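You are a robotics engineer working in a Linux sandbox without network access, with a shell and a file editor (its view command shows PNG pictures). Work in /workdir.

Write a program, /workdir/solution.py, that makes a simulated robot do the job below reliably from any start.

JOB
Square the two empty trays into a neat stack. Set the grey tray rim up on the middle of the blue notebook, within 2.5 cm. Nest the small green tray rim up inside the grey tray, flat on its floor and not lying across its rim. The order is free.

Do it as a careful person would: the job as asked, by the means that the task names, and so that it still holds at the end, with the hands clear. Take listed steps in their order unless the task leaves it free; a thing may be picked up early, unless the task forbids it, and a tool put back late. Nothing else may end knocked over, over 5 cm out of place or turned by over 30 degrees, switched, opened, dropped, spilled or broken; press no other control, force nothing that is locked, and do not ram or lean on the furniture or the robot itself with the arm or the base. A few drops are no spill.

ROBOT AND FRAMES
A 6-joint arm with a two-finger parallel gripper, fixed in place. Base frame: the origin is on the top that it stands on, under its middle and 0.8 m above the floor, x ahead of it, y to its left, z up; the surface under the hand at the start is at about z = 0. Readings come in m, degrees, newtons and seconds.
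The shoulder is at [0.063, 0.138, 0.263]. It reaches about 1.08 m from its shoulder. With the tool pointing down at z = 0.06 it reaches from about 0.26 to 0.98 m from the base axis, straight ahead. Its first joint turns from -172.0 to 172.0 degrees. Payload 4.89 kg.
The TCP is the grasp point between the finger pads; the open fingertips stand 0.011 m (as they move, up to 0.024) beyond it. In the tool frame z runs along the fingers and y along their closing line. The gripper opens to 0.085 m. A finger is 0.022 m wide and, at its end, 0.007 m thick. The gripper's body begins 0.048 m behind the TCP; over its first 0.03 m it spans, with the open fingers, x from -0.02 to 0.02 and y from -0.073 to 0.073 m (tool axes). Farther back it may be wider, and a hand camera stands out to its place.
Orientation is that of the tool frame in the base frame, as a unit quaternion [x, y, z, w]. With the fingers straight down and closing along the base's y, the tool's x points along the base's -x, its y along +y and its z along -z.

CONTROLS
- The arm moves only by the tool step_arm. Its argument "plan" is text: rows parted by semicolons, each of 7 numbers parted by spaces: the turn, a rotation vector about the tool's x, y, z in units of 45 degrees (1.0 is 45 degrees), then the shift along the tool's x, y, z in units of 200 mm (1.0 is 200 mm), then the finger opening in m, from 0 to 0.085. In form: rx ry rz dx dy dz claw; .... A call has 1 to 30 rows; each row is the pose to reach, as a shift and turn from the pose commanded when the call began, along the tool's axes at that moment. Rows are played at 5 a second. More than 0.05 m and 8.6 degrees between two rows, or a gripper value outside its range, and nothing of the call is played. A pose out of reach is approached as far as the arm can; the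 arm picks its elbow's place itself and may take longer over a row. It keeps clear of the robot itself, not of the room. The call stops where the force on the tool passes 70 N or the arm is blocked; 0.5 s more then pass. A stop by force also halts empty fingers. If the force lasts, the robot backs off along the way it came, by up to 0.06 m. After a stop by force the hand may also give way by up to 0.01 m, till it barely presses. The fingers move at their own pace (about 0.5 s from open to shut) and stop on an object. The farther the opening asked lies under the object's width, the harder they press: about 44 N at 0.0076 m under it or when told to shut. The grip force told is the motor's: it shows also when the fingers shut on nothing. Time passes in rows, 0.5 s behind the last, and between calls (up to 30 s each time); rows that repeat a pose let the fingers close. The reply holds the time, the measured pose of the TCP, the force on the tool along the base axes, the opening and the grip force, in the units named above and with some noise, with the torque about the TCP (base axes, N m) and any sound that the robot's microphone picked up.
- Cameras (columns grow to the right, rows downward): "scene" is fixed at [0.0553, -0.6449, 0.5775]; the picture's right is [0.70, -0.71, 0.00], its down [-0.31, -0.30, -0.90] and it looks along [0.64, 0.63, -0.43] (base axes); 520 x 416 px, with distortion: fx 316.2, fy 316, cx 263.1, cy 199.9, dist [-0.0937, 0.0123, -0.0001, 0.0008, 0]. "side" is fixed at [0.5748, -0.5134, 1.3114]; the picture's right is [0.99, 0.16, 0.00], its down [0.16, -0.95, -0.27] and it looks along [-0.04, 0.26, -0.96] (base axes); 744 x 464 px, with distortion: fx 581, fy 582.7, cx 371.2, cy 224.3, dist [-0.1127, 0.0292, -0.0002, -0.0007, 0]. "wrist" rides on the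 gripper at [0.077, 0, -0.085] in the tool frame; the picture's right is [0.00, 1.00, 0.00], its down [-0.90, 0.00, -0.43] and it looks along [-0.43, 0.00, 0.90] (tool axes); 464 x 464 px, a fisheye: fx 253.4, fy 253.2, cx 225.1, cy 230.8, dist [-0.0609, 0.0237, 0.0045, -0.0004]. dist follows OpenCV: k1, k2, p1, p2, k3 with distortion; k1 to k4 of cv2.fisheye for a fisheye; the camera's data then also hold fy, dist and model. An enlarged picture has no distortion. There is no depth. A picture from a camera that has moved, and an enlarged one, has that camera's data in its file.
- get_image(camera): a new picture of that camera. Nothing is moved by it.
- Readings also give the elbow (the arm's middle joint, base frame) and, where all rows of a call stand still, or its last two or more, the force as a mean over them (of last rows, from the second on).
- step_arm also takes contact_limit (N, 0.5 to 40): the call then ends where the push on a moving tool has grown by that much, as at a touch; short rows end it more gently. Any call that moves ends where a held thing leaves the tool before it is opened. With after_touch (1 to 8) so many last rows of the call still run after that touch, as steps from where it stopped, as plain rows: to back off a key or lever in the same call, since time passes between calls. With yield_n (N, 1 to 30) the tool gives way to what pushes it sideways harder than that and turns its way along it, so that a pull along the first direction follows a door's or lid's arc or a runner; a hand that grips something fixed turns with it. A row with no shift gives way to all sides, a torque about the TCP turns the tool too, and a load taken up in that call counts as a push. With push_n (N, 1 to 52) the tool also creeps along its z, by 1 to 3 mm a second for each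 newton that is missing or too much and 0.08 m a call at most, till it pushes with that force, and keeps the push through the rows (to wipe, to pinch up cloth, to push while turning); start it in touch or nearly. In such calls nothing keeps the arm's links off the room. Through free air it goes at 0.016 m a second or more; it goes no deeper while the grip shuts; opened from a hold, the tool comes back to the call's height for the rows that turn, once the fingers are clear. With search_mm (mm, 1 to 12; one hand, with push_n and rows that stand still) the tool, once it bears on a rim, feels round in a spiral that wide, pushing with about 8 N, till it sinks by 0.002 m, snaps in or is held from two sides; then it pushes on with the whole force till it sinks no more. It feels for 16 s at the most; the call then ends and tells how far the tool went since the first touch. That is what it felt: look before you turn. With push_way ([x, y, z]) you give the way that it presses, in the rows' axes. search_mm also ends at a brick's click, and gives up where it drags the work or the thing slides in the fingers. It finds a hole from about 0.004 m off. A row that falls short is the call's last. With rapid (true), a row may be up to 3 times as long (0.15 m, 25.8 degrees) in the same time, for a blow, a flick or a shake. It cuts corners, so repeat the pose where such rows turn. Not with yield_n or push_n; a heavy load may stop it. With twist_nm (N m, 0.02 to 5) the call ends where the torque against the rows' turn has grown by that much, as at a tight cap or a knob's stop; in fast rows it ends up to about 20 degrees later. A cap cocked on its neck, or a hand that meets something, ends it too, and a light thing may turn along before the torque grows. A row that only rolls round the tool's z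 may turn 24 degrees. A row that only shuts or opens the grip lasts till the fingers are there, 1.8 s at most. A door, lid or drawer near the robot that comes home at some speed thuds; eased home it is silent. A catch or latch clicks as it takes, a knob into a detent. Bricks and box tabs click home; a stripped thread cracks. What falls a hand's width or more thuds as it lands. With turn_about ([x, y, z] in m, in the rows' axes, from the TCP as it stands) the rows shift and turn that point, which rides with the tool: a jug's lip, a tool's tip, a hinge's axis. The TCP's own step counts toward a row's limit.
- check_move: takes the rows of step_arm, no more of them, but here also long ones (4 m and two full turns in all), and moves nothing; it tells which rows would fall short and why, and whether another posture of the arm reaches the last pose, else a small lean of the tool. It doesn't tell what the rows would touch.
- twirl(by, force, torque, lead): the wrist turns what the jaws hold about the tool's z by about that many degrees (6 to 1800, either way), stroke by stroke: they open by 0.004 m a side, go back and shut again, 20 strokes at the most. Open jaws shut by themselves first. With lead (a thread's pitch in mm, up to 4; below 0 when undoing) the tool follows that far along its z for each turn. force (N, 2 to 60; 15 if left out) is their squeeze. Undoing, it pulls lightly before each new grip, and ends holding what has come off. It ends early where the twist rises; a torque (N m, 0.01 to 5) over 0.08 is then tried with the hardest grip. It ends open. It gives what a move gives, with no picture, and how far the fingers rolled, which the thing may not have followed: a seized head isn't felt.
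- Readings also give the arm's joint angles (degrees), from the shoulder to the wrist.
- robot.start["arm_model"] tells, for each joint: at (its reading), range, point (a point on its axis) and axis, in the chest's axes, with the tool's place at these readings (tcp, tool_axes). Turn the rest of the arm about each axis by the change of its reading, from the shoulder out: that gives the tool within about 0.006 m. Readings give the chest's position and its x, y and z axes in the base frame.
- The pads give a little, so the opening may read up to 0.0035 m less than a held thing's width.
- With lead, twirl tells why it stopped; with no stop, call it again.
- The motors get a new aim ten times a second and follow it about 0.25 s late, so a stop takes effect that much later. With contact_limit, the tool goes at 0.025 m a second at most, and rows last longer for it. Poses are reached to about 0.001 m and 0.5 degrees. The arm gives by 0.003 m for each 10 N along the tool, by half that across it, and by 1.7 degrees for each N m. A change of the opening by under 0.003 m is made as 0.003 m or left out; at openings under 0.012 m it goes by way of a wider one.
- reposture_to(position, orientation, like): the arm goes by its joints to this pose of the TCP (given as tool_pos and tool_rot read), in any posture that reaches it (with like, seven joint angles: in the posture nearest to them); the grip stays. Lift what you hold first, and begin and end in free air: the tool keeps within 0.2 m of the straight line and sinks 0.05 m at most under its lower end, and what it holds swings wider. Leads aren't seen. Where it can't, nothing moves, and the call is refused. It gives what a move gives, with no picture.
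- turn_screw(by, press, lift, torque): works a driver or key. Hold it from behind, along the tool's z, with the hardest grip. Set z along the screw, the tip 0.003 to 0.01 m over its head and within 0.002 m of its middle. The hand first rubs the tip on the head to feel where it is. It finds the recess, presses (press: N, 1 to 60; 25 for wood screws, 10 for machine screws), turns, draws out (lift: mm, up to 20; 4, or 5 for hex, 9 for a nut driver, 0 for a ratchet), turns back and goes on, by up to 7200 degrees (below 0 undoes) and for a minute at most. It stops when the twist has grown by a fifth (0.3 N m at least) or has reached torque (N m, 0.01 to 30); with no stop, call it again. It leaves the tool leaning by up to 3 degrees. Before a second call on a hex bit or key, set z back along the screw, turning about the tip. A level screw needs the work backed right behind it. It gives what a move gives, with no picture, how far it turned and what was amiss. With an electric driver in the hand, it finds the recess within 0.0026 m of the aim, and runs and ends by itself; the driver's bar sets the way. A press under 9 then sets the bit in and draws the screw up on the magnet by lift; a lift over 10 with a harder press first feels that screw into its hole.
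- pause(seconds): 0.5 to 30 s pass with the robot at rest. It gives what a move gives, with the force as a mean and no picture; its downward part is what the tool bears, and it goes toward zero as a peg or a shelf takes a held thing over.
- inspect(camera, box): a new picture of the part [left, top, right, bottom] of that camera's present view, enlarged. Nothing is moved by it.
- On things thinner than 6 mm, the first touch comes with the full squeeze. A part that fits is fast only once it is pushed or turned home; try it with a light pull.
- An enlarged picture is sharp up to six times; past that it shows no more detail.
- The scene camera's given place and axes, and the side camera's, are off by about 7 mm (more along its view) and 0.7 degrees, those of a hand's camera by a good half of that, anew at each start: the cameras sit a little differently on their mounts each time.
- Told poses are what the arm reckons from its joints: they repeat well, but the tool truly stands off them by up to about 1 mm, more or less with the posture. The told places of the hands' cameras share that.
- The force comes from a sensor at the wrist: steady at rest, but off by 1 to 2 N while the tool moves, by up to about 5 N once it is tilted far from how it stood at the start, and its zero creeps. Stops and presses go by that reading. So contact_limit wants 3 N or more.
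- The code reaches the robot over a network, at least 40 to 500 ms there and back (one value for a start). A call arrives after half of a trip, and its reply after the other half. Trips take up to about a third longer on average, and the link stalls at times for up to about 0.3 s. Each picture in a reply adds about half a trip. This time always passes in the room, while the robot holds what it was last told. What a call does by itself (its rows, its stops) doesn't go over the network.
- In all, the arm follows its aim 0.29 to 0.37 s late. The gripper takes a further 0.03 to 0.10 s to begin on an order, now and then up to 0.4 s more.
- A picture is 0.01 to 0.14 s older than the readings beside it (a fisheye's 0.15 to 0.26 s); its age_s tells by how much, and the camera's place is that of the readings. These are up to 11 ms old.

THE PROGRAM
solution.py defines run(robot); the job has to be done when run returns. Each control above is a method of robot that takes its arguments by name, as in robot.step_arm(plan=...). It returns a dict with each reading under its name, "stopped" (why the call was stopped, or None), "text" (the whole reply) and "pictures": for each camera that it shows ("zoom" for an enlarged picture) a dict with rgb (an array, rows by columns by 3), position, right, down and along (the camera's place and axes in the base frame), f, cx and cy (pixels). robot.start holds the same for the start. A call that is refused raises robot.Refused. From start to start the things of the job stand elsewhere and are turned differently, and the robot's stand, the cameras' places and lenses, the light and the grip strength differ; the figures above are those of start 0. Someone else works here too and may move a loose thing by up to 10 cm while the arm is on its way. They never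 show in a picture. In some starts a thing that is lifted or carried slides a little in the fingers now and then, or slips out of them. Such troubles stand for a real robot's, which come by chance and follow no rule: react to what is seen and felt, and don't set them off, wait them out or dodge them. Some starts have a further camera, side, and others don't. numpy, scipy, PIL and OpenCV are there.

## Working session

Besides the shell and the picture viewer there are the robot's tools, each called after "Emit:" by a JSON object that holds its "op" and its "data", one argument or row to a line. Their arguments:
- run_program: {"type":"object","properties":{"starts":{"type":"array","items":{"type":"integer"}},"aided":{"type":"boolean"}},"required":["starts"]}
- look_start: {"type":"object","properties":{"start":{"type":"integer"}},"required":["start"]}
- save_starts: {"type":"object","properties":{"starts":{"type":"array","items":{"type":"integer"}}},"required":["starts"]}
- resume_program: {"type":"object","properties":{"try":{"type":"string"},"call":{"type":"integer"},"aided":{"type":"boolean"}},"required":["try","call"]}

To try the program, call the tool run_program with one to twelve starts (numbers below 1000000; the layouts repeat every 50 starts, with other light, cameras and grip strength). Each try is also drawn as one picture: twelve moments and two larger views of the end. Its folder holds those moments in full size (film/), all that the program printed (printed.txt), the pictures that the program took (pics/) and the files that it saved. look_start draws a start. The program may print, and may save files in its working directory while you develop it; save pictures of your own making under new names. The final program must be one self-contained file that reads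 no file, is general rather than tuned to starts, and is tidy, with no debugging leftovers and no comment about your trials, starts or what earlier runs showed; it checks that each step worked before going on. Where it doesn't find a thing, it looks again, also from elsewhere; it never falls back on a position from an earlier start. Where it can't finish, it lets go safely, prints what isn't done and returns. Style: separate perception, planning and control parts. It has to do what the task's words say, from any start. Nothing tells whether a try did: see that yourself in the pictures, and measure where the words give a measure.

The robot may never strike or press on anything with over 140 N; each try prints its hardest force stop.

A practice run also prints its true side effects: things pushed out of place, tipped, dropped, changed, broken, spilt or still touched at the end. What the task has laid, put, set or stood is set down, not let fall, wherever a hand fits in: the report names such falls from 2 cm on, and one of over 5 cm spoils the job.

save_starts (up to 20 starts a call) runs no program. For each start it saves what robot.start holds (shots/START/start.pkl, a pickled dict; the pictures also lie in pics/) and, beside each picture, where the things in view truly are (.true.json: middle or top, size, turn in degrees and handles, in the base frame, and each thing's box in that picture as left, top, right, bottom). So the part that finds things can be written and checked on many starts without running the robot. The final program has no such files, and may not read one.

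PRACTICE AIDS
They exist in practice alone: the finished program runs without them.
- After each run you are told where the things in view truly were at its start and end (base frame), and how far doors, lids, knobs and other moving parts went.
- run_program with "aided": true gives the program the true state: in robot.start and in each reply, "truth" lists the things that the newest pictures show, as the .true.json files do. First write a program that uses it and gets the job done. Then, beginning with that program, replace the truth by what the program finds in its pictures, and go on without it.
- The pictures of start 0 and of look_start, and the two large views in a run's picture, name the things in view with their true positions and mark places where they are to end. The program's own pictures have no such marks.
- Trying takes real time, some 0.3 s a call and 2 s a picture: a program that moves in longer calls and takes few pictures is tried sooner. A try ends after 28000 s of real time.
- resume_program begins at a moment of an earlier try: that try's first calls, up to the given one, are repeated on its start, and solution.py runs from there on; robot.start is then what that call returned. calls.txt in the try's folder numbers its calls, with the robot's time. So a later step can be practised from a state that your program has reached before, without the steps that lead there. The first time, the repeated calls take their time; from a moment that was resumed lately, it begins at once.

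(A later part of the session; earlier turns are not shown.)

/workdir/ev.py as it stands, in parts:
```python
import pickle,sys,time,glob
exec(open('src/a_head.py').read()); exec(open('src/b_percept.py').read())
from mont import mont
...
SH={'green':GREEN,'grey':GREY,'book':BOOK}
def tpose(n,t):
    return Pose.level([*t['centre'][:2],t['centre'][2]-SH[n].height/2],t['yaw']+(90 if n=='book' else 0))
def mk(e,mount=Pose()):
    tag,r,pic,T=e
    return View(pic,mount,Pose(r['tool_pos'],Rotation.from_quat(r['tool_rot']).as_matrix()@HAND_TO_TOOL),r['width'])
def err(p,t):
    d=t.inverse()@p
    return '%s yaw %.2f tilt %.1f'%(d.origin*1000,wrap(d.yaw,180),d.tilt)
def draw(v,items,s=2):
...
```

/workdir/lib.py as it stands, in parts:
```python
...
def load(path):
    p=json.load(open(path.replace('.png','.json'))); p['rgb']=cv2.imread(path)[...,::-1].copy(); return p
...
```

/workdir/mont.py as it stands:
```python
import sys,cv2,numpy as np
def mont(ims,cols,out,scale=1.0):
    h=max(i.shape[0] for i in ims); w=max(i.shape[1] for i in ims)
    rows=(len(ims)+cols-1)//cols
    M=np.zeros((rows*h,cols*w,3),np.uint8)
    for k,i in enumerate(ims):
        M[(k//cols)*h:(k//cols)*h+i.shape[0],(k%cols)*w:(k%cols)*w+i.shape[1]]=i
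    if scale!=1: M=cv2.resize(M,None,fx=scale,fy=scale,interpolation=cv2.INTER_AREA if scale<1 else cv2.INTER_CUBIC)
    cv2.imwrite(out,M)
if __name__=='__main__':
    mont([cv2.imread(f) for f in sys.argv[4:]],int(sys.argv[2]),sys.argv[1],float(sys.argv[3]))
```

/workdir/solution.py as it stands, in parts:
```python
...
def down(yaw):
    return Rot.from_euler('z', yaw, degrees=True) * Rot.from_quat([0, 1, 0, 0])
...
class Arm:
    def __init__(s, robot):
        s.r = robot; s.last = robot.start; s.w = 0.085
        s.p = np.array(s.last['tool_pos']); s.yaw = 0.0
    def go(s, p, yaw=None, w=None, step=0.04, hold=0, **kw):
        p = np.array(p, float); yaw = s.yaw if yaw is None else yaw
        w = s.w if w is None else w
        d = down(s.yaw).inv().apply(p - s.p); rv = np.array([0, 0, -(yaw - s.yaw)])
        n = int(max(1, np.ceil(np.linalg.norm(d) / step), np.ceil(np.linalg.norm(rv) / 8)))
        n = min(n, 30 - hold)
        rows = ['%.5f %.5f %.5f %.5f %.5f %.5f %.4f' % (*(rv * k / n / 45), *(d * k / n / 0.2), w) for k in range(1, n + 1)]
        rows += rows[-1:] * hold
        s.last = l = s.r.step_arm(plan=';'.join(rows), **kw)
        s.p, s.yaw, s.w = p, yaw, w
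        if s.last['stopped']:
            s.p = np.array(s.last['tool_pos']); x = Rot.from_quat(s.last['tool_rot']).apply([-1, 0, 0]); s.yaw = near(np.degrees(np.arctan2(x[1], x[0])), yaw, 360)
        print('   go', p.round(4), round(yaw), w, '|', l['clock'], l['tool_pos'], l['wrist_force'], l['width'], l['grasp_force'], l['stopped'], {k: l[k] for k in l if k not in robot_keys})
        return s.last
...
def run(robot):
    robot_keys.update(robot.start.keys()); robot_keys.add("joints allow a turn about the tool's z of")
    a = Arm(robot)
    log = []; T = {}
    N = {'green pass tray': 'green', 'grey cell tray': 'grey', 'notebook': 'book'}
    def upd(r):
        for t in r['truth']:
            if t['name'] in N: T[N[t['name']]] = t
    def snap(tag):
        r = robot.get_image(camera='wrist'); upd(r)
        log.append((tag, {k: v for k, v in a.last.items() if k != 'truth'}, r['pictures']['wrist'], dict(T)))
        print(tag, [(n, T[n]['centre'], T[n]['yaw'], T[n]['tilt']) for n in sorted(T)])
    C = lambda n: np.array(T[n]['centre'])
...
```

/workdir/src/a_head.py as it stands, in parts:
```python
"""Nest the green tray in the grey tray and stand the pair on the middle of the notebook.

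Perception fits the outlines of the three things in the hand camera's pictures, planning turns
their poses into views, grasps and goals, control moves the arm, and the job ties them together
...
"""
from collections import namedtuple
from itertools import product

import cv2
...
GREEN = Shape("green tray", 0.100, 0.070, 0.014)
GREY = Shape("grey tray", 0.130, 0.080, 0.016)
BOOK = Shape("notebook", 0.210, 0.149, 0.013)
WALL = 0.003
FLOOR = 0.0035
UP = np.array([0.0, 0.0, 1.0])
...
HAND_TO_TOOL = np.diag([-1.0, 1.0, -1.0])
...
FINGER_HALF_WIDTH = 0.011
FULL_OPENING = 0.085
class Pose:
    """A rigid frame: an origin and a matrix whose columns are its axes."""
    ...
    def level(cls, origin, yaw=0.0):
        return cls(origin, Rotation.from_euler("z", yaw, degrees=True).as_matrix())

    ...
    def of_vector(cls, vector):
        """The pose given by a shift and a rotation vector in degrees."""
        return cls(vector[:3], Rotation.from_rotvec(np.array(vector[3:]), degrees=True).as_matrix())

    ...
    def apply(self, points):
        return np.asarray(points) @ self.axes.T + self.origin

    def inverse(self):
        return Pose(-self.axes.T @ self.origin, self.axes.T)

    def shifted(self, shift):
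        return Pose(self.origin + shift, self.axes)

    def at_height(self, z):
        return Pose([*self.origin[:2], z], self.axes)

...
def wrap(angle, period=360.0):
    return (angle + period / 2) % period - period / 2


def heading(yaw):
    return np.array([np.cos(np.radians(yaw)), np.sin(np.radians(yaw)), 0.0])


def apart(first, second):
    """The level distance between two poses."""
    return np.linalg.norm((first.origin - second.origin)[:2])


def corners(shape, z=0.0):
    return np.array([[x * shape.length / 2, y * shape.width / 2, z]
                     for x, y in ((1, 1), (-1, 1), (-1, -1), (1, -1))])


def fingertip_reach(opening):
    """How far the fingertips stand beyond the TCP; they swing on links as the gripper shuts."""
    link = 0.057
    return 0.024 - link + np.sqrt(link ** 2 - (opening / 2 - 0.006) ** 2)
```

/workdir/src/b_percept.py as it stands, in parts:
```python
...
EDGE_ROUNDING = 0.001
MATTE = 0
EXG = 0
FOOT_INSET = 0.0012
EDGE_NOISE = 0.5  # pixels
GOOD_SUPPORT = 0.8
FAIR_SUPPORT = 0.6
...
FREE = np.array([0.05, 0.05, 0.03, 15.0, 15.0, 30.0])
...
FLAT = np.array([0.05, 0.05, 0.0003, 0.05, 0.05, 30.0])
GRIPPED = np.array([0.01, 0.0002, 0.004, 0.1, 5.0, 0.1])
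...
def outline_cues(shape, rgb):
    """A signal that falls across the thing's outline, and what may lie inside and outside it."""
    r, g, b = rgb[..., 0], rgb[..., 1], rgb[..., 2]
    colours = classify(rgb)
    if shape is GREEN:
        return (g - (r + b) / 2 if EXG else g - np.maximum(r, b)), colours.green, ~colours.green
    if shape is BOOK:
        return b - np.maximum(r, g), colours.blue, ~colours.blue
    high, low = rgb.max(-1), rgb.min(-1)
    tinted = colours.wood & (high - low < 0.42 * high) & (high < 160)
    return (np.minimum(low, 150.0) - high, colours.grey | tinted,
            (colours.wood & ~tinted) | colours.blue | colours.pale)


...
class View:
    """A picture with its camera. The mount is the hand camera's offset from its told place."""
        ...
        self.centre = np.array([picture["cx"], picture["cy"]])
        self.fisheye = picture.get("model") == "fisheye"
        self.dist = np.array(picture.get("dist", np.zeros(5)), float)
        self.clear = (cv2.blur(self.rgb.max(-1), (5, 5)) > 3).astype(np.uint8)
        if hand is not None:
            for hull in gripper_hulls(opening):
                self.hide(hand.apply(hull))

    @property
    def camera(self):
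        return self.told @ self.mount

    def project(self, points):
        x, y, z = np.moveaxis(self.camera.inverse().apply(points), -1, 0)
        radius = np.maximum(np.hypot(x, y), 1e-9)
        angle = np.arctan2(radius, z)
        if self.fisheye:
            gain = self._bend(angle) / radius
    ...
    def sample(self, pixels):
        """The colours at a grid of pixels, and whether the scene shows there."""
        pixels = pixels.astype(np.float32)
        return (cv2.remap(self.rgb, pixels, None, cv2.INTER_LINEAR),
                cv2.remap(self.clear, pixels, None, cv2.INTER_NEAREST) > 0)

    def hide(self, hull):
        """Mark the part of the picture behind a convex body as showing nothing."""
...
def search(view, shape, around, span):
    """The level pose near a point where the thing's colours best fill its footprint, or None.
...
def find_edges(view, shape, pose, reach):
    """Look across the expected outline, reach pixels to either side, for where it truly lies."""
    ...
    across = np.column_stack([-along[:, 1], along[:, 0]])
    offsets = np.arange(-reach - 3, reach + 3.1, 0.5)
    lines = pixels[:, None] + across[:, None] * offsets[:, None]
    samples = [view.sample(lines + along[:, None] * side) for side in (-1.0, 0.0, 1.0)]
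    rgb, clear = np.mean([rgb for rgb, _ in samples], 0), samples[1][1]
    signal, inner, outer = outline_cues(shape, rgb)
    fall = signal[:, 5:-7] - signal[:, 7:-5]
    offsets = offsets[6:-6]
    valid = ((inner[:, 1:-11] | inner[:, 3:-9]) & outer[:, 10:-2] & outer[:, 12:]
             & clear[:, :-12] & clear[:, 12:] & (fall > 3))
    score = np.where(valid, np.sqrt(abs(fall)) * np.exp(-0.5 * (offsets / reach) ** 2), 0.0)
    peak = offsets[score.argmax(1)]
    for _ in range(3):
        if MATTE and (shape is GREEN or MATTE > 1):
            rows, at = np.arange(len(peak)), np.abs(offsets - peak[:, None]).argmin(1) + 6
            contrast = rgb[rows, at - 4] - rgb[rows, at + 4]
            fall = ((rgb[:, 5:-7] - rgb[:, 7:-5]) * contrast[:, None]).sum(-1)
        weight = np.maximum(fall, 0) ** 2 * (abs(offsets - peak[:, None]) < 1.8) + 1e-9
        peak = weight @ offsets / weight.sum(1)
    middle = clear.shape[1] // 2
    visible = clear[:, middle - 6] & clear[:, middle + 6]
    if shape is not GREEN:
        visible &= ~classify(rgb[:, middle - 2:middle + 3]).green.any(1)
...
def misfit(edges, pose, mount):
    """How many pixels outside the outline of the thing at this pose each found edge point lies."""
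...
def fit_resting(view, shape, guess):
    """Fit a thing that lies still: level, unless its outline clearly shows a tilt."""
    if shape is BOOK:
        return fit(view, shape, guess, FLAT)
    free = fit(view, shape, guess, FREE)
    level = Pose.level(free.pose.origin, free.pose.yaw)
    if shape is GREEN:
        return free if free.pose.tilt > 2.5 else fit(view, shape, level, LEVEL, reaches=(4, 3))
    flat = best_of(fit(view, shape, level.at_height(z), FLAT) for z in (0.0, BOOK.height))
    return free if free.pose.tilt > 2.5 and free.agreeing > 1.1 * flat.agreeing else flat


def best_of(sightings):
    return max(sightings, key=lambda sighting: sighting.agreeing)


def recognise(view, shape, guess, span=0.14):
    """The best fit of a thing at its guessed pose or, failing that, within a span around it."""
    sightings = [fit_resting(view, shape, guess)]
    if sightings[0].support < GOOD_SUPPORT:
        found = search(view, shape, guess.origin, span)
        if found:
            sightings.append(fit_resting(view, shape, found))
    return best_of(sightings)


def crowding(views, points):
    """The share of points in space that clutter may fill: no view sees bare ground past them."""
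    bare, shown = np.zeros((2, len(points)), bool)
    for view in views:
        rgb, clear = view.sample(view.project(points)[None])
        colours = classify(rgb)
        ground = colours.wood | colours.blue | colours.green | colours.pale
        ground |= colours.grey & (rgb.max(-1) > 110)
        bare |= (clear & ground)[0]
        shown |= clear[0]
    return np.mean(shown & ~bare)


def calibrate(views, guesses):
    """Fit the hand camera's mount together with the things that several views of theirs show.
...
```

```bash
cd /workdir && python3 - <<'E'
s=open('src/b_percept.py').read()
s=s.replace('MATTE = 0\nEXG = 0\n','')
s=s.replace('(g - (r + b) / 2 if EXG else g - np.maximum(r, b))','g - (r + b) / 2')
s=s.replace("        if MATTE and (shape is GREEN or MATTE > 1):\n","        if shape is GREEN:  # its walls mirror the wood, so place the edge by plain contrast\n")
open('src/b_percept.py','w').write(s)
E
cat > t6.py <<'E'
from ev import *
log=pickle.load(open(f'runs/006_start1/log.pkl','rb'))
views=[mk(e) for e in log[1:5]]; T=log[1][3]
mount,sup=calibrate(views,{GREEN:(tpose('green',T['green']),FREE),GREY:(tpose('grey',T['grey']),FLAT)})
e=log[-1]; v=mk(e,mount); tp=tpose('grey',e[3]['grey'])
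for reach in (14,9,5):
    ed=find_edges(v,GREY,tp,reach); print(reach,misfit(ed,tp,mount).round(0))
for x in (0.065,-0.065):
    p=v.project(tp.apply(np.array([[x*f,0,0.015] for f in np.linspace(.8,1.2,27)])))
    rgb=v.sample(p[None])[0][0]; sig,i,o=outline_cues(GREY,rgb)
    for a in zip(p.round(),rgb.round(),sig.round(),i,o): print(*a)
    print()
E
python3 t6.py
```

```text
14 [ 9.  9.  8.  9.  8.  9.  9.  9.  9.  9.  9.  1.  9.  1.  1.  1.  1.  1.  1.  1.  8.  5.  6.  2.  1.  1. -0.  9.  8.  6. 12.  1.  1.  1.  1.  1.  1.  1.  1. -1. -1. -1. -1. -0. -1. -1. -1. -1. -1.
 -1. -1. -1. -1.  1.  1.  1.  1.  1.  1.  1.  1.  0.  0.  0.  0.  0.  0.  0.  0.  0.  0.  0.  0. -0.]
9 [ 2.  2.  2.  2.  2.  2.  2.  1.  1.  1.  1.  1.  1.  1.  1.  1.  1.  1.  1.  1.  2.  5.  6.  2.  1.  1. -0.  1.  7.  6.  6.  1.  1.  1.  1.  1.  1.  1.  1. -1. -1. -1. -1. -0. -1. -1. -1. -1. -1.
 -1. -1. -1. -1.  1.  1.  1.  1.  1.  1.  1.  1.  0.  0.  0.  0.  0.  0.  0.  0.  0.  0.  0.  0. -0.]
5 [ 2.  2.  2.  2.  2.  2.  2.  1.  1.  1.  1.  1.  1.  1.  1.  1. -1.  1.  1.  1.  2.  0.  2.  1.  1. -0.  1.  0.  1.  1.  1.  1.  1.  1.  1.  1. -1. -1. -1. -1. -0. -1. -1. -1. -1. -1. -1. -1. -1.
 -1.  1.  1.  1.  1.  1.  1.  1.  1.  0.  0.  0.  0.  0.  0.  0.  0.  0.  0.  0.  0. -0.]
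[228.  48.] [80. 80. 75.] -6.0 True False
[228.  47.] [82. 82. 76.] -6.0 True False
[228.  46.] [85. 84. 78.] -7.0 True False
[228.  44.] [84. 83. 77.] -6.0 True False
[228.  43.] [85. 84. 79.] -6.0 True False
[228.  42.] [78. 76. 71.] -6.0 True False
[228.  40.] [72. 72. 66.] -6.0 True False
[228.  39.] [48. 49. 44.] -5.0 True False
[228.  38.] [46. 46. 42.] -5.0 True False
[228.  36.] [52. 53. 47.] -6.0 True False
[228.  35.] [58. 58. 52.] -6.0 True False
[228.  34.] [78. 77. 70.] -8.0 True False
[228.  32.] [135. 134. 127.] -8.0 True False
[228.  31.] [152. 151. 153.] -3.0 True False
[228.  30.] [ 77.  84. 108.] -31.0 False True
[228.  28.] [ 42.  58. 103.] -61.0 False True
[228.  27.] [ 44.  66. 119.] -75.0 False True
[228.  26.] [ 50.  69. 123.] -73.0 False True
[228.  25.] [ 64.  68. 101.] -37.0 False True
[228.  23.] [157. 126. 106.] -51.0 True False
[228.  22.] [210. 152.  80.] -130.0 False True
[228.  21.] [229. 164.  77.] -151.0 False True
[228.  19.] [237. 170.  84.] -153.0 False True
[228.  18.] [186. 120.  38.] -148.0 False True
[228.  17.] [186. 118.  38.] -148.0 False True
[228.  16.] [229. 159.  75.] -154.0 False True
[228.  14.] [230. 160.  71.] -159.0 False True

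[227. 203.] [ 60. 140.  63.] -80.0 False False
[227. 204.] [ 54. 108.  55.] -53.0 False False
[227. 206.] [41. 57. 41.] -16.0 False False
[227. 207.] [44. 46. 43.] -3.0 True False
[227. 209.] [37. 39. 36.] -3.0 True False
[227. 210.] [31. 33. 29.] -4.0 True False
[227. 211.] [28. 30. 26.] -4.0 True False
[227. 213.] [29. 30. 27.] -3.0 True False
[227. 214.] [29. 31. 25.] -5.0 True False
[227. 215.] [47. 48. 41.] -7.0 True False
[227. 217.] [111. 110. 100.] -11.0 True False
[227. 218.] [158. 149. 132.] -25.0 True False
[227. 219.] [169. 140. 110.] -59.0 False True
[227. 221.] [188. 134.  81.] -107.0 False True
[227. 222.] [207. 141.  69.] -138.0 False True
[227. 223.] [211. 140.  62.] -148.0 False True
[227. 225.] [211. 140.  61.] -150.0 False True
[227. 226.] [212. 141.  59.] -153.0 False True
[227. 227.] [216. 144.  62.] -153.0 False True
[227. 229.] [222. 150.  66.] -156.0 False True
[227. 230.] [226. 154.  68.] -158.0 False True
[226. 231.] [226. 153.  67.] -159.0 False True
[226. 233.] [224. 151.  64.] -161.0 False True
[226. 234.] [226. 153.  64.] -162.0 False True
[226. 235.] [233. 159.  69.] -164.0 False True
[226. 236.] [236. 163.  72.] -165.0 False True
[226. 238.] [237. 165.  74.] -164.0 False True
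```

```bash
cd /workdir && python3 - <<'E'
s=open('src/b_percept.py').read()
old=s[s.index('    valid = ((inner'):s.index('    score = np.where(valid')]
new='''    valid = (inner[:, 2:-10] & (inner[:, :-12] | inner[:, 4:-8]) & outer[:, 10:-2] & outer[:, 12:]
             & clear[:, :-12] & clear[:, 12:] & (fall > 3))
'''
s=s.replace(old,new)
open('src/b_percept.py','w').write(s)
E
cat > t4.py <<'E'
from ev import *
logs=[pickle.load(open(f'runs/006_start{k}/log.pkl','rb')) for k in (1,2,3,4)]
for log in logs:
    views=[mk(e) for e in log[1:5]]; T=log[1][3]
    mount,sup=calibrate(views,{GREEN:(tpose('green',T['green']),FREE),GREY:(tpose('grey',T['grey']),FLAT)})
    print('cal',sup)
    for k,e in enumerate(log):
        v=mk(e,mount); out=''
        if k in(0,1,3,5,10,11,12,15):
          for n in ['green','grey'] if k!=11 else ['book']:
            tp=tpose(n,e[3][n]); t=time.time(); s=recognise(v,SH[n],tp@Pose.level([0.03,-0.02,0],15)); out+=' | '+n+' '+err(s.pose,tp)+' s%.2f n%d %.1fs'%(s.support,s.agreeing,time.time()-t)
          print('  ',e[0],out)
E
python3 t4.py
```

```text
cal 0.9102564102564102
   high  | green [ 0.25 -3.89 -3.63] yaw 0.61 tilt 18.4 s0.95 n74 0.1s | grey [-0.48 -0.25 -0.02] yaw 0.39 tilt 0.0 s0.93 n43 0.1s
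   mid  | green [ 0.21  0.05 -0.14] yaw 0.24 tilt 0.0 s0.94 n73 0.3s | grey [ 0.38 -0.18 -0.08] yaw 0.24 tilt 0.0 s1.00 n46 0.4s
   cal  | green [0.38 0.01 0.07] yaw 0.13 tilt 0.0 s0.97 n76 0.3s | grey [ 0.36 -0.28  0.13] yaw 0.26 tilt 0.0 s0.93 n42 0.4s
   pre  | green [0.84 0.17 0.32] yaw 0.34 tilt 0.0 s0.97 n61 0.3s | grey [ 0.94 -0.65  0.24] yaw 0.30 tilt 0.0 s1.00 n31 0.4s
   check  | green [ 0.14 -0.04 -0.39] yaw 0.01 tilt 0.0 s0.97 n76 0.2s | grey [ 0.39 -0.33  0.11] yaw 0.12 tilt 0.0 s0.99 n77 0.4s
   book  | book [-0.31 -3.31 -0.03] yaw 0.01 tilt 0.0 s1.00 n90 0.0s
   pre  | green [-0.27 -0.67  0.01] yaw -0.11 tilt 0.0 s0.99 n77 0.2s | grey [ 0.79 -0.87  0.41] yaw 0.05 tilt 0.0 s1.00 n78 0.4s
   final  | green [-0.54  0.49 -0.64] yaw -0.03 tilt 0.0 s0.91 n71 0.3s | grey [0.88 0.04 0.65] yaw 0.13 tilt 0.0 s0.90 n70 0.5s
cal 0.9358974358974359
   high  | green [-0.57  1.99 -8.93] yaw -0.48 tilt 10.3 s0.90 n70 0.1s | grey [ 0.72  1.58 -0.02] yaw -0.23 tilt 0.0 s0.98 n47 0.1s
   mid  | green [-0.76  0.68 -0.32] yaw -0.11 tilt 2.6 s0.94 n73 0.2s | grey [ 0.44  1.05 -0.02] yaw -0.36 tilt 0.0 s1.00 n47 0.4s
   cal  | green [-0.57  0.57  0.07] yaw -0.47 tilt 0.0 s0.99 n77 0.2s | grey [0.49 1.01 0.13] yaw -0.36 tilt 0.0 s1.00 n44 0.4s
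   pre  | green [-1.52  1.28  0.06] yaw -0.07 tilt 0.0 s0.98 n64 0.3s | grey [0.78 2.11 0.01] yaw -0.26 tilt 0.0 s1.00 n30 0.3s
   check  | green [ 0.53  1.39 -0.28] yaw -0.40 tilt 0.0 s0.97 n76 0.2s | grey [0.29 0.8  0.17] yaw -0.35 tilt 0.0 s1.00 n78 0.4s
   book  | book [ 0.2 -4.6 -0.7] yaw -0.88 tilt 0.0 s1.00 n90 0.0s
   pre  | green [0.77 2.02 0.12] yaw -0.36 tilt 0.0 s1.00 n78 0.3s | grey [1.07 1.43 0.42] yaw -0.34 tilt 0.0 s1.00 n78 0.4s
   final  | green [-1.16  1.24 -0.41] yaw -0.42 tilt 0.0 s1.00 n78 0.2s | grey [-0.77  1.6   0.79] yaw -0.27 tilt 0.0 s1.00 n78 0.4s
cal 0.8717948717948718
   high  | green [ 0.94 -3.21  2.6 ] yaw 1.04 tilt 14.7 s0.94 n73 0.1s | grey [-1.2  -0.17 -0.01] yaw 0.13 tilt 0.0 s0.96 n47 0.1s
   mid  | green [-0.5  -1.42 -0.4 ] yaw 1.12 tilt 9.0 s0.96 n75 0.3s | grey [-0.36  0.49 -0.13] yaw 0.15 tilt 0.0 s1.00 n47 0.4s
   cal  | green [-0.57 -0.34 -0.28] yaw 0.18 tilt 0.0 s0.97 n76 0.2s | grey [-0.41  0.31  0.01] yaw 0.17 tilt 0.0 s1.00 n44 0.4s
   pre  | green [ 0.03 -0.56 -0.31] yaw 0.33 tilt 0.0 s0.97 n60 0.2s | grey [ 0.13 -0.26  0.11] yaw 0.24 tilt 0.0 s1.00 n31 0.4s
   check  | green [-0.98  0.78 -0.13] yaw 0.33 tilt 0.0 s0.99 n77 0.2s | grey [0.02 0.22 0.07] yaw 0.23 tilt 0.0 s1.00 n78 0.4s
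   book  | book [-0.74 -2.75 -0.01] yaw 0.18 tilt 0.0 s1.00 n90 0.0s
   pre  | green [-0.67  0.1   0.81] yaw 0.33 tilt 0.0 s0.99 n77 0.3s | grey [ 0.57 -0.25  0.61] yaw 0.31 tilt 0.1 s1.00 n78 0.4s
   final  | green [0.38 0.91 0.07] yaw 0.36 tilt 0.0 s0.87 n68 0.2s | grey [22.43  0.3   1.  ] yaw 0.24 tilt 0.0 s0.84 n42 0.1s
cal 0.9102564102564102
   high  | green [-0.23  1.78 -7.35] yaw 0.29 tilt 11.1 s0.91 n71 0.1s | grey [ 1.07  0.24 -0.01] yaw 0.30 tilt 0.0 s0.94 n44 0.1s
   mid  | green [0.72 0.3  0.23] yaw 0.15 tilt 0.0 s0.92 n72 0.3s | grey [ 0.78 -0.49  0.01] yaw 0.15 tilt 0.0 s1.00 n47 0.4s
   cal  | green [ 0.79  0.23 -0.22] yaw 0.06 tilt 0.0 s1.00 n78 0.2s | grey [ 0.86 -0.5  -0.07] yaw 0.16 tilt 0.0 s1.00 n45 0.4s
   pre  | green [ 1.17  0.4  -0.19] yaw 0.09 tilt 0.0 s0.98 n61 0.3s | grey [ 1.55 -0.82 -0.14] yaw 0.16 tilt 0.0 s1.00 n31 0.4s
   check  | green [ 1.01 -0.89 -0.37] yaw 0.32 tilt 0.0 s1.00 n78 0.2s | grey [ 0.93 -0.2   0.16] yaw 0.20 tilt 0.0 s1.00 n78 0.4s
   book  | book [ 1.27 -3.47  0.17] yaw -0.29 tilt 0.0 s1.00 n90 0.0s
   pre  | green [ 1.01 -1.46 -0.84] yaw 0.43 tilt 0.0 s1.00 n78 0.2s | grey [ 1.71 -0.62 -0.16] yaw 0.19 tilt 0.0 s1.00 n78 0.1s
   final  | green [ 1.67 -0.54  0.21] yaw 0.12 tilt 0.0 s1.00 n78 0.2s | grey [ 1.11 -0.71  1.45] yaw -0.07 tilt 0.0 s1.00 n78 0.4s
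```

```bash
cd /workdir && python3 - <<'E'
s=open('src/b_percept.py').read()
old=s[s.index('def recognise('):s.index('def crowding(')]
new='''def recognise(view, shape, guess, span=0.14):
    """The best fit of a thing, at its guessed pose or within a span around it."""
    guesses = (guess, search(view, shape, guess.origin, span))
    return best_of(fit_resting(view, shape, pose) for pose in guesses if pose)


'''
s=s.replace(old,new)
open('src/b_percept.py','w').write(s)
s=open('src/a_head.py').read()
old=s[s.index('def corners('):s.index('def fingertip_reach')]
new='''def box(shape):
    """The corners of the box that holds a thing, in its own frame."""
    corners = np.array(list(product((-0.5, 0.5), (-0.5, 0.5), (0.0, 1.0))))
    return corners * [shape.length, shape.width, shape.height]


'''
s=s.replace(old,new)
open('src/a_head.py','w').write(s)
E
cat > src/c_plan.py <<'E'

# ------------------------------------------------------------------------------------------------
# Planning
# ------------------------------------------------------------------------------------------------

# The openings of a grip: on the way in, as told, as read with the tray in it, and to let go.
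Grip = namedtuple("Grip", "approach squeeze width release")
GRIPS = {GREEN: Grip(0.018, 0.0, WALL, 0.0125),  # pinched by an end wall
         GREY: Grip(FULL_OPENING, 0.073, GREY.width, FULL_OPENING)}  # clasped by its long walls
GRIP_HEIGHT = 0.006  # of the fingertips over a tray's underside

WAIST_X = 0.06  # the first joint's axis lies this far ahead of the origin
ARM_OFFSET = 0.134  # and the arm's plane this far to its left
ROLL_LIMIT = 165.0
HAND_BULK = np.array([[x, y, z] for x in np.arange(-0.11, 0.06, 0.015)
                      for y in np.arange(-0.075, 0.08, 0.015)
                      for z in ((-0.02, 0.06) if abs(x) < 0.03 and abs(y) < 0.05 else (0.06,))])

OVERVIEW_HEIGHT = 0.40
TRAVEL_HEIGHT = 0.16
VIEW_HEIGHTS = {GREEN: 0.072, GREY: 0.085, BOOK: 0.16}
CARRY_HEIGHT = 0.032  # of a tray's underside over the bench

FINGER_ROOM = 0.003  # how far off its middle the green tray goes into the grey one
CENTRE_TOLERANCE = 0.012


def radius(point):
    return np.hypot(point[0] - WAIST_X, point[1])


def bearing(point):
    return np.degrees(np.arctan2(point[1], point[0] - WAIST_X))


def neutral_yaw(point):
    """The hand's yaw at a point with the last joint in the middle of its range."""
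    return bearing(point) - np.degrees(np.arcsin(min(1.0, ARM_OFFSET / radius(point))))


def roll(hand):
    return wrap(hand.yaw - neutral_yaw(hand.origin))


def within_reach(point):
    """The nearest point at the same height that the hand reaches pointing down."""
    farthest = np.interp(point[2], (0.06, 0.2, OVERVIEW_HEIGHT), (0.915, 0.89, 0.78))
    return point + heading(bearing(point)) * (np.clip(radius(point), 0.22, farthest) - radius(point))


def awkwardness(hands, overviews):
    """The cost of going through hand poses from the first on: turns, clutter and limits."""
    cost = 0.0
    for before, hand in zip(hands, hands[1:]):
        cost += abs(roll(hand) - roll(before)) / 360 + (roll(hand) / 360) ** 2
        cost += 8 * crowding(overviews, hand.apply(HAND_BULK))
        cost += 100 * (abs(roll(hand)) > ROLL_LIMIT)
        cost += 1000 * np.linalg.norm(within_reach(hand.origin) - hand.origin)
    return cost


def plan_path(start, goal, step):
    """Poses along the straight line to a goal, turning the way that the last joint allows."""
    turn = roll(goal) - roll(start) + wrap(neutral_yaw(goal.origin) - neutral_yaw(start.origin))
    leans = [(Pose.level(pose.origin, pose.yaw).inverse() @ pose).turn for pose in (start, goal)]
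    shift, lean = goal.origin - start.origin, leans[1] - leans[0]
    count = int(max(np.linalg.norm(shift) / step, np.hypot(turn, np.linalg.norm(lean)) / 8)) + 1
    return [Pose.level(start.origin + share * shift, start.yaw + share * turn)
            @ Pose.of_vector([0.0, 0.0, 0.0, *(leans[0] + share * lean)])
            for share in np.arange(1, count + 1) / count]


def plan_route(start, goal):
    """Waypoints up, across and down; a long way is gone well above the bench."""
    height = max(start.origin[2], goal.origin[2], TRAVEL_HEIGHT * (apart(start, goal) > 0.18))
    above = goal.at_height(height)
    return [start.at_height(height), Pose(within_reach(above.origin), above.axes), goal]


def view_pose(place, height, yaw):
    """A hand pose that puts the camera nearly over a place, with the fingers beside it."""
    point = np.array([*place[:2], height]) + 0.06 * heading(yaw)
    return Pose.level(point, yaw)


def plan_overview(place, height=OVERVIEW_HEIGHT):
    hand = view_pose(place, height, bearing(place))
    return Pose(within_reach(hand.origin), hand.axes)


def plan_view(shape, pose, hand, overviews, spent):
    """The handiest close view of a thing, from another side than the spent yaws."""
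    height = pose.origin[2] + VIEW_HEIGHTS[shape]
    views = [view_pose(pose.origin, height, hand.yaw + turn) for turn in range(0, 360, 30)]
    return min(views, key=lambda view: awkwardness([hand, view], overviews)
               + 3 * any(abs(wrap(view.yaw - yaw)) < 50 for yaw in spent))


def plan_calibration(pose, hand, overviews):
    """Three close views of the grey tray, a quarter turn apart."""
    height = pose.origin[2] + VIEW_HEIGHTS[GREY]
    tours = [[view_pose(pose.origin, height, hand.yaw + middle + turn) for turn in (90, 0, -90)]
             for middle in range(-120, 121, 20)]
    return min(tours, key=lambda tour: awkwardness([hand, *tour], overviews))


def sweep_places():
    """Places that together bring the whole of the arm's reach ahead of it into view."""
    return [np.array([WAIST_X, 0.0, 0.0]) + distance * heading(angle)
            for distance, angles in ((0.35, (-60, -20, 20, 60)), (0.7, (50, 25, 0, -25, -50)))
            for angle in angles]


def grasps(shape):
    """The hand poses, in a tray's frame, at which it may be gripped."""
    height = GRIP_HEIGHT + fingertip_reach(GRIPS[shape].width)
    if shape is GREY:
        return [Pose.level([0.0, 0.0, height], yaw) for yaw in (0, 180)]
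    return [Pose.level([end * (GREEN.length - WALL) / 2, 0.0, height], yaw)
            for end in (-1, 1) for yaw in (-90, 90)]


def seats(shape, support, grasp):
    """The poses in which a tray, held at a grasp, may end on its support: either way round."""
    if shape is GREY:
        rise, shift = BOOK.height, 0.0
    else:
        rise, shift = FLOOR, -FINGER_ROOM * np.sign(grasp.origin[0])
    return [support @ Pose.level([0.0, 0.0, rise], yaw) @ Pose([shift, 0.0, 0.0]) for yaw in (0, 180)]


def plan_seat(shape, support, grasp, hand, overviews):
    """The handier of the hand poses that put a held tray in its seat."""
    return min((seat @ grasp for seat in seats(shape, support, grasp)),
               key=lambda goal: awkwardness([hand, goal], overviews))


def finger_clash(hand, opening, grey):
    """The share of the fingertips' outline that would come down on the grey tray's walls."""
    tips = [[x, side * (opening / 2 + y), -fingertip_reach(opening)]
            for x in np.linspace(-FINGER_HALF_WIDTH, FINGER_HALF_WIDTH, 7)
            for y in np.linspace(0.0, 0.008, 5) for side in (-1, 1)]
    x, y, z = grey.inverse().apply(hand.apply(tips)).T
    out = np.maximum(abs(x) - GREY.length / 2, abs(y) - GREY.width / 2)
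    return np.mean((out > -WALL - 0.001) & (out < 0.001) & (z < GREY.height + 0.002))


def plan_pick(shape, pose, support, hand, overviews):
    """The best hand pose to grip a tray at, and the grasp that results as the fingers shut.

    Where the grey tray leaves the outer finger little room, a pinch starts farther inward.
    """
    options = []
    for grasp, inward in product(grasps(shape), (0.0, 0.005) if shape is GREEN else (0.0,)):
        pick = pose @ grasp.shifted([-inward * np.sign(grasp.origin[0]), 0.0, 0.0])
        seat = plan_seat(shape, support, grasp, pick, overviews)
        cost = awkwardness([hand, pick, seat], overviews) + 100 * inward
        if shape is GREEN:
            cost += 100 * finger_clash(pick, GRIPS[shape].approach, support)
        options.append((cost, pick, grasp))
    return min(options, key=lambda option: option[0])[1:]


def is_nested(green, grey):
    inside = grey.inverse() @ green
    slack = np.array([GREY.length - GREEN.length, GREY.width - GREEN.width]) / 2
    return (all(abs(inside.origin[:2]) < slack) and inside.origin[2] < FLOOR + 0.004
            and inside.tilt < 4.5 and abs(wrap(inside.yaw, 180)) < 5)


def is_centred(grey, book):
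    return apart(grey, book) < CENTRE_TOLERANCE and grey.tilt < 4.5


def agree(first, second, distance):
    return apart(first, second) < distance and abs(wrap(first.yaw - second.yaw, 180)) < 3

E
cat > src/d_control.py <<'E'

# ------------------------------------------------------------------------------------------------
# Control
# ------------------------------------------------------------------------------------------------

ROWS_PER_CALL = 20
TOUCH_FORCE = 4.0


class Setback(Exception):
    """A step did not work out; the job lets go, looks again and goes on from what it sees."""


class Arm:
    """Moves the hand to poses and keeps track of where it is."""

    def __init__(self, robot):
        self.robot = robot
        self.opening = min(robot.start["width"], FULL_OPENING)
        self.pose = Pose()
        self._note(robot.start, self.pose)

    def move(self, *waypoints, step=0.04):
        """Go through free air along straight lines."""
        if self._follow(waypoints, step):
            raise Setback("the arm was stopped on its way")
        if np.linalg.norm(self.pose.origin - waypoints[-1].origin) > 0.01:
            raise Setback("the arm fell short of its goal")

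    def travel(self, goal):
        self.move(*plan_route(self.pose, goal))

    def feel(self, goal):
        """Go slowly toward a goal until something is touched; returns the distance left."""
        self._follow([goal], 0.004, contact_limit=TOUCH_FORCE)
        return np.linalg.norm(self.pose.origin - goal.origin)

    def rise(self, distance):
        self.move(self.pose.shifted(distance * UP), step=0.012)

    def set_opening(self, opening):
        """Open or shut the fingers where the hand stands."""
        if opening != self.opening:
            self.opening = opening
            self._play([self.pose] * 2)

    def holds(self, grip):
        return abs(self.width - grip.width) < max(0.002, 0.05 * grip.width)

    def _follow(self, waypoints, step, **limits):
        """Play the path through the waypoints; returns whether the robot stopped it."""
        path = [self.pose]
        for waypoint in waypoints:
            path += plan_path(path[-1], waypoint, step)
        path = path[1:] + path[-1:]
        return any(self._play(path[first:first + ROWS_PER_CALL], **limits)
                   for first in range(0, len(path), ROWS_PER_CALL))

    def _play(self, poses, **limits):
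        rows = []
        for pose in poses:
            change = self.pose.inverse() @ pose
            row = [*HAND_TO_TOOL @ change.turn / 45, *HAND_TO_TOOL @ change.origin / 0.2]
            rows.append(" ".join(f"{value:.5f}" for value in (*row, self.opening)))
        reply = self.robot.step_arm(plan=";".join(rows), **limits)
        self._note(reply, poses[-1])
        return bool(reply["stopped"])

    def _note(self, reading, aim):
        """Take in a reading. The aim's axes are finer than those read, so they stand if they agree."""
        axes = Rotation.from_quat(reading["tool_rot"]).as_matrix() @ HAND_TO_TOOL
        read = Pose(reading["tool_pos"], axes)
        reached = np.linalg.norm((aim.inverse() @ read).turn) < 1.0
        self.pose = Pose(read.origin, aim.axes) if reached else read
        self.width = reading["width"]


class Eyes:
    """Moves the hand camera to find and measure the things, and remembers where they were."""

    def __init__(self, robot, arm):
        self.robot, self.arm = robot, arm
        self.mount = Pose()
        self.calibrated = False
        self.known = {}
        self.overviews = []

    def look(self):
        picture = self.robot.get_image(camera="wrist")["pictures"]["wrist"]
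        return View(picture, self.mount, self.arm.pose, self.arm.width)

    def locate(self, shape):
        """The thing's exact pose: it is looked for where it was, then farther afield."""
        if shape in self.known and self._measure(shape):
            return self.known[shape]
        for _ in self._spot(shape):
            if self._measure(shape):
                return self.known[shape]
        raise Setback(f"the {shape.name} is not found")

    def calibrate(self):
        """Find how the hand camera sits on its mount, from views of the trays on several sides."""
        for shape in (GREEN, GREY):
            if next(self._spot(shape), None) is None:
                raise Setback(f"the {shape.name} is not found")
        self.arm.travel(plan_overview(self.known[GREY].origin, OVERVIEW_HEIGHT / 2))
        views, guesses = [self.look()], {}
        self.overviews.append(views[0])
        for shape, doubt in ((GREY, FLAT), (GREEN, FREE)):
            seen = recognise(views[0], shape, self.known[shape])
            if seen.support > FAIR_SUPPORT:
                self.known[shape] = seen.pose.levelled()
                if apart(seen.pose, self.known[GREY]) < 0.05:
                    guesses[shape] = (self.known[shape], doubt)
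        if GREY not in guesses:
            raise Setback("the grey tray is not where it was")
        for hand in plan_calibration(self.known[GREY], self.arm.pose, self.overviews):
            self.arm.travel(hand)
            views.append(self.look())
        self.mount, agreement = calibrate(views, guesses)
        self.calibrated = agreement > FAIR_SUPPORT
        if not self.calibrated:
            self.mount = Pose()
            raise Setback("the views of the trays do not agree")

    def update(self, view, shape):
        """Look for a thing in a picture and note its pose; returns the sighting's support."""
        seen = recognise(view, shape, self.known[shape])
        if seen.support > FAIR_SUPPORT:
            self.known[shape] = seen.pose
        return seen.support

    def _measure(self, shape):
        """Measure a thing from close above, following it if it has moved; returns if it showed."""
        spent = []
        for _ in range(4):
            expected = self.known[shape]
            self.arm.travel(plan_view(shape, expected, self.arm.pose, self.overviews, spent))
            support = self.update(self.look(), shape)
            if support <= FAIR_SUPPORT and spent:
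                return False
            if apart(self.known[shape], expected) < 0.025:
                if support > (FAIR_SUPPORT if spent else GOOD_SUPPORT):
                    return True
                spent.append(self.arm.pose.yaw)
        return False

    def _spot(self, shape):
        """Look down from high over one place after another, pausing whenever the thing shows."""
        for place in self._likely_places(shape):
            self.arm.travel(plan_overview(place))
            view = self.look()
            self.overviews = [*self.overviews[-5:], view]
            seen = recognise(view, shape, Pose([*place[:2], 0.0]), span=0.25)
            if seen.support > FAIR_SUPPORT:
                self.known[shape] = seen.pose.levelled()
                yield seen

    def _likely_places(self, shape):
        for other in (shape,) if shape is BOOK else (shape, GREEN if shape is GREY else GREY):
            if other in self.known:
                yield self.known[other].origin
        for name in ("scene", "side"):
            if name in self.robot.start["pictures"]:
                view = View(self.robot.get_image(camera=name)["pictures"][name])
                found = search(view, shape, (0.45, 0.0, 0.0), 0.6)
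                if found:
                    yield found.origin
        yield from sweep_places()

E
cat > src/e_job.py <<'E'

# ------------------------------------------------------------------------------------------------
# The job
# ------------------------------------------------------------------------------------------------

ROUNDS = 16
SUPPORTS = {GREEN: GREY, GREY: BOOK}

# A tray in the fingers: the hand's pose in the tray's frame, and the hand's pose as it took hold.
Load = namedtuple("Load", "shape grasp source")


class Job:
    """Looks at how things stand, takes the next step, and backs out of a step that fails."""

    def __init__(self, robot):
        self.arm = Arm(robot)
        self.eyes = Eyes(robot, self.arm)
        self.load = None
        self.nested = self.centred = False

    def inspect(self):
        """Measure how much of the job is done; returns whether all of it is."""
        self.nested = self.centred = False
        self.arm.set_opening(GRIPS[GREEN].approach)
        if not self.eyes.calibrated:
            self.eyes.calibrate()
        self.nested = is_nested(self.eyes.locate(GREEN), self.eyes.locate(GREY))
        if self.nested:
            self.centred = is_centred(self.eyes.known[GREY], self.eyes.locate(BOOK))
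        return self.nested and self.centred

    def advance(self):
        if self.nested:
            self.pick(GREY)
            self.stand_on_notebook()
        else:
            self.pick(GREEN)
            self.nest()
        self.release()

    def pick(self, shape):
        """Grip a tray and lift it just clear."""
        arm, eyes, grip = self.arm, self.eyes, GRIPS[shape]
        pose = eyes.known[shape]
        pick, grasp = plan_pick(shape, pose, eyes.known[SUPPORTS[shape]], arm.pose, eyes.overviews)
        arm.travel(pick @ Pose(0.035 * UP))
        arm.set_opening(grip.approach)
        if eyes.update(eyes.look(), shape) <= FAIR_SUPPORT or not agree(eyes.known[shape], pose, 0.003):
            raise Setback(f"the {shape.name} is not where it was")
        if arm.feel(pick) > 0.004:
            raise Setback(f"the fingers met something at the {shape.name}")
        self.load = Load(shape, grasp, arm.pose)
        arm.set_opening(grip.squeeze)
        self.look_past_load()
        arm.rise(max(CARRY_HEIGHT - pose.origin[2], 0.016))

    def nest(self):
        """Measure the grey tray, line the green one up over it and lower it to the floor."""
        arm, eyes = self.arm, self.eyes
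        for nudge in (0.0, 0.0, 0.0015, -0.0015):
            self.view_support(ahead=0.08)
            grey = eyes.known[GREY]
            self.hover(self.seat(), GREY.height - FLOOR + 0.008)
            if eyes.update(self.look_past_load(), GREY) > FAIR_SUPPORT:
                if agree(eyes.known[GREY], grey, 0.003):
                    eyes.known[GREY] = grey
                    if self.lower(self.seat().shifted(nudge * grey.axes[:, 1])):
                        return
        raise Setback("the green tray does not go into the grey tray")

    def stand_on_notebook(self):
        for _ in range(2):
            self.view_support(ahead=0.0)
            if self.lower(self.seat()):
                return
        raise Setback("the grey tray does not come down on the notebook")

    def view_support(self, ahead):
        """Carry the load over its support, the hand so far ahead of its middle, and measure that."""
        shape = SUPPORTS[self.load.shape]
        for _ in range(4):
            expected, seat = self.eyes.known[shape], self.seat()
            place = expected.origin + ahead * heading(seat.yaw)
            self.hover(Pose([*place[:2], seat.origin[2]], seat.axes), self.clearance())
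            if self.eyes.update(self.look_past_load(), shape) <= FAIR_SUPPORT:
                break
            if apart(self.eyes.known[shape], expected) < 0.015:
                return
        raise Setback(f"the {shape.name} is not where it was")

    def clearance(self):
        """How far over its seat the load is carried."""
        return CARRY_HEIGHT - (FLOOR if self.load.shape is GREEN else BOOK.height)

    def seat(self):
        shape, grasp, _ = self.load
        support = self.eyes.known[SUPPORTS[shape]]
        return plan_seat(shape, support, grasp, self.arm.pose, self.eyes.overviews)

    def hover(self, goal, height):
        """Carry the load to a height over a goal, going up first or down last."""
        start, goal = self.arm.pose, goal.shifted(height * UP)
        top = max(start.origin[2], goal.origin[2])
        self.arm.move(start.at_height(top), goal.at_height(top), goal, step=0.025)

    def lower(self, seat):
        """Lower the load until it touches; returns whether that is in its seat."""
        self.arm.move(seat.at_height(self.arm.pose.origin[2]), step=0.01)
        self.arm.feel(seat.shifted(-0.005 * UP))
        self.check_grip()
        return self.arm.pose.origin[2] < seat.origin[2] + 0.004

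    def check_grip(self):
        if not self.arm.holds(GRIPS[self.load.shape]):
            raise Setback(f"the {self.load.shape.name} is not in the fingers")

    def look_past_load(self):
        """Take a picture, see in it how the load sits in the fingers, and blank the load out."""
        self.check_grip()
        view, hand = self.eyes.look(), self.arm.pose
        shape, grasp, _ = self.load
        seen = fit(view, shape, hand @ grasp.inverse(), GRIPPED, pivot=hand)
        if seen.support > FAIR_SUPPORT:
            self.load = self.load._replace(grasp=seen.pose.inverse() @ hand)
        elif shape is GREEN:
            raise Setback("the green tray sits badly in the fingers")
        view.hide((hand @ self.load.grasp.inverse()).apply(box(shape)))
        return view

    def release(self):
        """Open the fingers, draw them out and note where the load was left."""
        shape, grasp, _ = self.load
        self.arm.set_opening(GRIPS[shape].release)
        self.load = None
        self.eyes.known[shape] = self.arm.pose @ grasp.inverse()
        if shape is GREY:
            self.eyes.known[GREEN] = self.eyes.known[GREY] @ Pose(FLOOR * UP)
        self.arm.rise(0.04)

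    def back_out(self):
        """After a setback, set any load down where it came from and draw the hand clear."""
        arm = self.arm
        if self.load is None:
            arm.rise(0.03)
            return
        grip, source = GRIPS[self.load.shape], self.load.source
        if arm.holds(grip) and apart(arm.pose, source) > 0.005:
            with suppress(Setback):
                self.hover(source, max(arm.pose.origin[2] - source.origin[2], 0.02))
        if arm.holds(grip):
            arm.feel(arm.pose.at_height(self.load.grasp.origin[2] - 0.005))
        self.release()

    def withdraw(self):
        self.arm.move(self.arm.pose.at_height(max(self.arm.pose.origin[2], TRAVEL_HEIGHT)))


def run(robot):
    job = Job(robot)
    troubles = (Setback, robot.Refused)
    for rounds_left in reversed(range(ROUNDS)):
        try:
            if job.inspect() or not rounds_left:
                break
            job.advance()
        except troubles as trouble:
            print(f"Setback: {trouble}.")
            with suppress(*troubles):
                job.back_out()
    with suppress(*troubles):
        job.withdraw()
    if job.nested and job.centred:
        print("Done: the trays are nested and stand on the middle of the notebook.")
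    if not job.nested:
        print("Not done: the green tray is not seen flat inside the grey tray.")
    if not job.centred:
        print("Not done: the grey tray is not seen on the middle of the notebook.")
E
python3 - <<'E'
s=open('/workdir/src/a_head.py').read()
s=s.replace('from collections import namedtuple\n','from collections import namedtuple\nfrom contextlib import suppress\n')
s=s.replace('''    @property
    def turn(self):''','''    def levelled(self):
        return Pose.level(self.origin, self.yaw)

    @property
    def turn(self):''')
open('/workdir/src/a_head.py','w').write(s)
s=open('/workdir/src/b_percept.py').read()
s=s.replace('level = Pose.level(free.pose.origin, free.pose.yaw)','level = free.pose.levelled()')
open('/workdir/src/b_percept.py','w').write(s)
s=open('/workdir/src/c_plan.py').read()
s=s.replace('(Pose.level(pose.origin, pose.yaw).inverse() @ pose)','(pose.levelled().inverse() @ pose)')
open('/workdir/src/c_plan.py','w').write(s)
E
cat > src/z_dev.py <<'E'


# ---- development wrapper (not part of the final program) ----
import pickle as _pk, sys as _sys
_run = run
_N = {'green pass tray': GREEN, 'grey cell tray': GREY, 'notebook': BOOK}
class _Proxy:
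    def __init__(s, r):
        s.r = r; s.start = r.start; s.Refused = r.Refused; s.log = []; s.T = {}; s.lines = []; s.n = 0; s.clock = 0
        s.upd(r.start)
    def say(s, *a): s.lines.append(' '.join(str(x) for x in a))
    def upd(s, r):
        for t in r.get('truth') or []:
            if t['name'] in _N:
                sh = _N[t['name']]; old = s.T.get(sh)
                if old is None or np.linalg.norm(np.subtract(old['centre'], t['centre'])) > 0.0015 or abs(old['yaw'] - t['yaw']) > 1 or old['tilt'] != t['tilt']:
                    s.say('      truth', sh.name, t['centre'], t['yaw'], t['tilt'])
                s.T[sh] = t
    def stack(s):
        f = _sys._getframe(2); out = []
        while f:
            if f.f_code.co_name == 'run': break
            if not f.f_code.co_name.startswith(('<', '_play', '_follow')): out.append(f.f_code.co_name)
            f = f.f_back
        return '/'.join(out[::-1])
    def step_arm(s, **k):
        r = s.r.step_arm(**k); s.n += 1; s.clock = r['clock']
        yaw = Pose(axes=Rotation.from_quat(r['tool_rot']).as_matrix() @ HAND_TO_TOOL)
        s.say(s.n, r['clock'], s.stack(), 'rows', k['plan'].count(';') + 1, r['tool_pos'], 'yaw %.1f tilt %.1f' % (yaw.yaw, yaw.tilt), 'j6', r['joint angles'][-1], 'F', r['wrist_force'], 'w', r['width'], r['grasp_force'], r['stopped'] or '', r.get('sound') or '')
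        s.upd(r); return r
    def get_image(s, **k):
        r = s.r.get_image(**k); s.n += 1; s.say(s.n, 'image', k['camera'], s.stack(), '#%d' % len(s.log)); s.upd(r)
        j = s.job
        s.log.append(dict(tag=s.stack(), cam=k['camera'], pic=r['pictures'][k['camera']], hand=(j.arm.pose.origin, j.arm.pose.axes), width=j.arm.width,
                          mount=(j.eyes.mount.origin, j.eyes.mount.axes), truth={sh.name: t for sh, t in s.T.items()},
                          known={sh.name: (p.origin, p.axes) for sh, p in j.eyes.known.items()},
                          load=j.load and (j.load.shape.name, j.load.grasp.origin, j.load.grasp.axes)))
        return r
def run(robot):
    global recognise, fit, calibrate, print, Job
    p = _Proxy(robot); rec0, fit0, cal0, pr0, Job0 = recognise, fit, calibrate, print, Job
    def err(sh, s):
        o = '%s %s yaw %.1f tilt %.1f s%.2f n%d' % (sh.name, (s.pose.origin * 1000).round(1), s.pose.yaw, s.pose.tilt, s.support, s.agreeing)
        t = p.T.get(sh)
        if t:
            tp = Pose.level(t['centre'], t['yaw'] + (90 if sh is BOOK else 0)); d = tp.inverse() @ s.pose @ Pose(UP * sh.height / 2)
            o += '  ERR %s %.1f' % ((d.origin * 1000).round(1), wrap(d.yaw, 180))
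        return o
    def recognise(v, sh, *a, **k):
        s = rec0(v, sh, *a, **k); p.say('    seen', err(sh, s)); return s
    def fit(v, sh, g, d, pivot=None, **k):
        s = fit0(v, sh, g, d, pivot, **k)
        if pivot:
            h = pivot.inverse() @ s.pose; p.say('    held', err(sh, s), 'in hand', (h.origin * 1000).round(1), 'tilt %.1f' % h.tilt)
        return s
    def calibrate(*a):
        m, s = cal0(*a); p.say('    mount', (m.origin * 1000).round(1), m.turn.round(2), round(s, 2)); return m, s
    def print(*a):
        p.say('>>>', *a); pr0(p.n, p.clock, *a)
    class Job(Job0):
        def __init__(s, r):
            super().__init__(r); p.job = s
    try:
        _run(p)
    finally:
        recognise, fit, calibrate, print, Job = rec0, fit0, cal0, pr0, Job0
        open('trace.txt', 'w').write('\n'.join(p.lines) + '\n'); _pk.dump(p.log, open('log.pkl', 'wb'))
E
cat > build.sh <<'E'
#!/bin/sh
cd /workdir
cat src/a_head.py src/b_percept.py src/c_plan.py src/d_control.py src/e_job.py > solution.py
[ "$1" = dev ] && cat src/z_dev.py >> solution.py
python3 -c "import ast;ast.parse(open('solution.py').read())" && wc -l solution.py
E
chmod +x build.sh && ./build.sh dev && python3 -c "import solution"; python3 -m pyflakes solution.py 2>&1 | head
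```

```text
1023 solution.py
python3.13: No module named pyflakes
```

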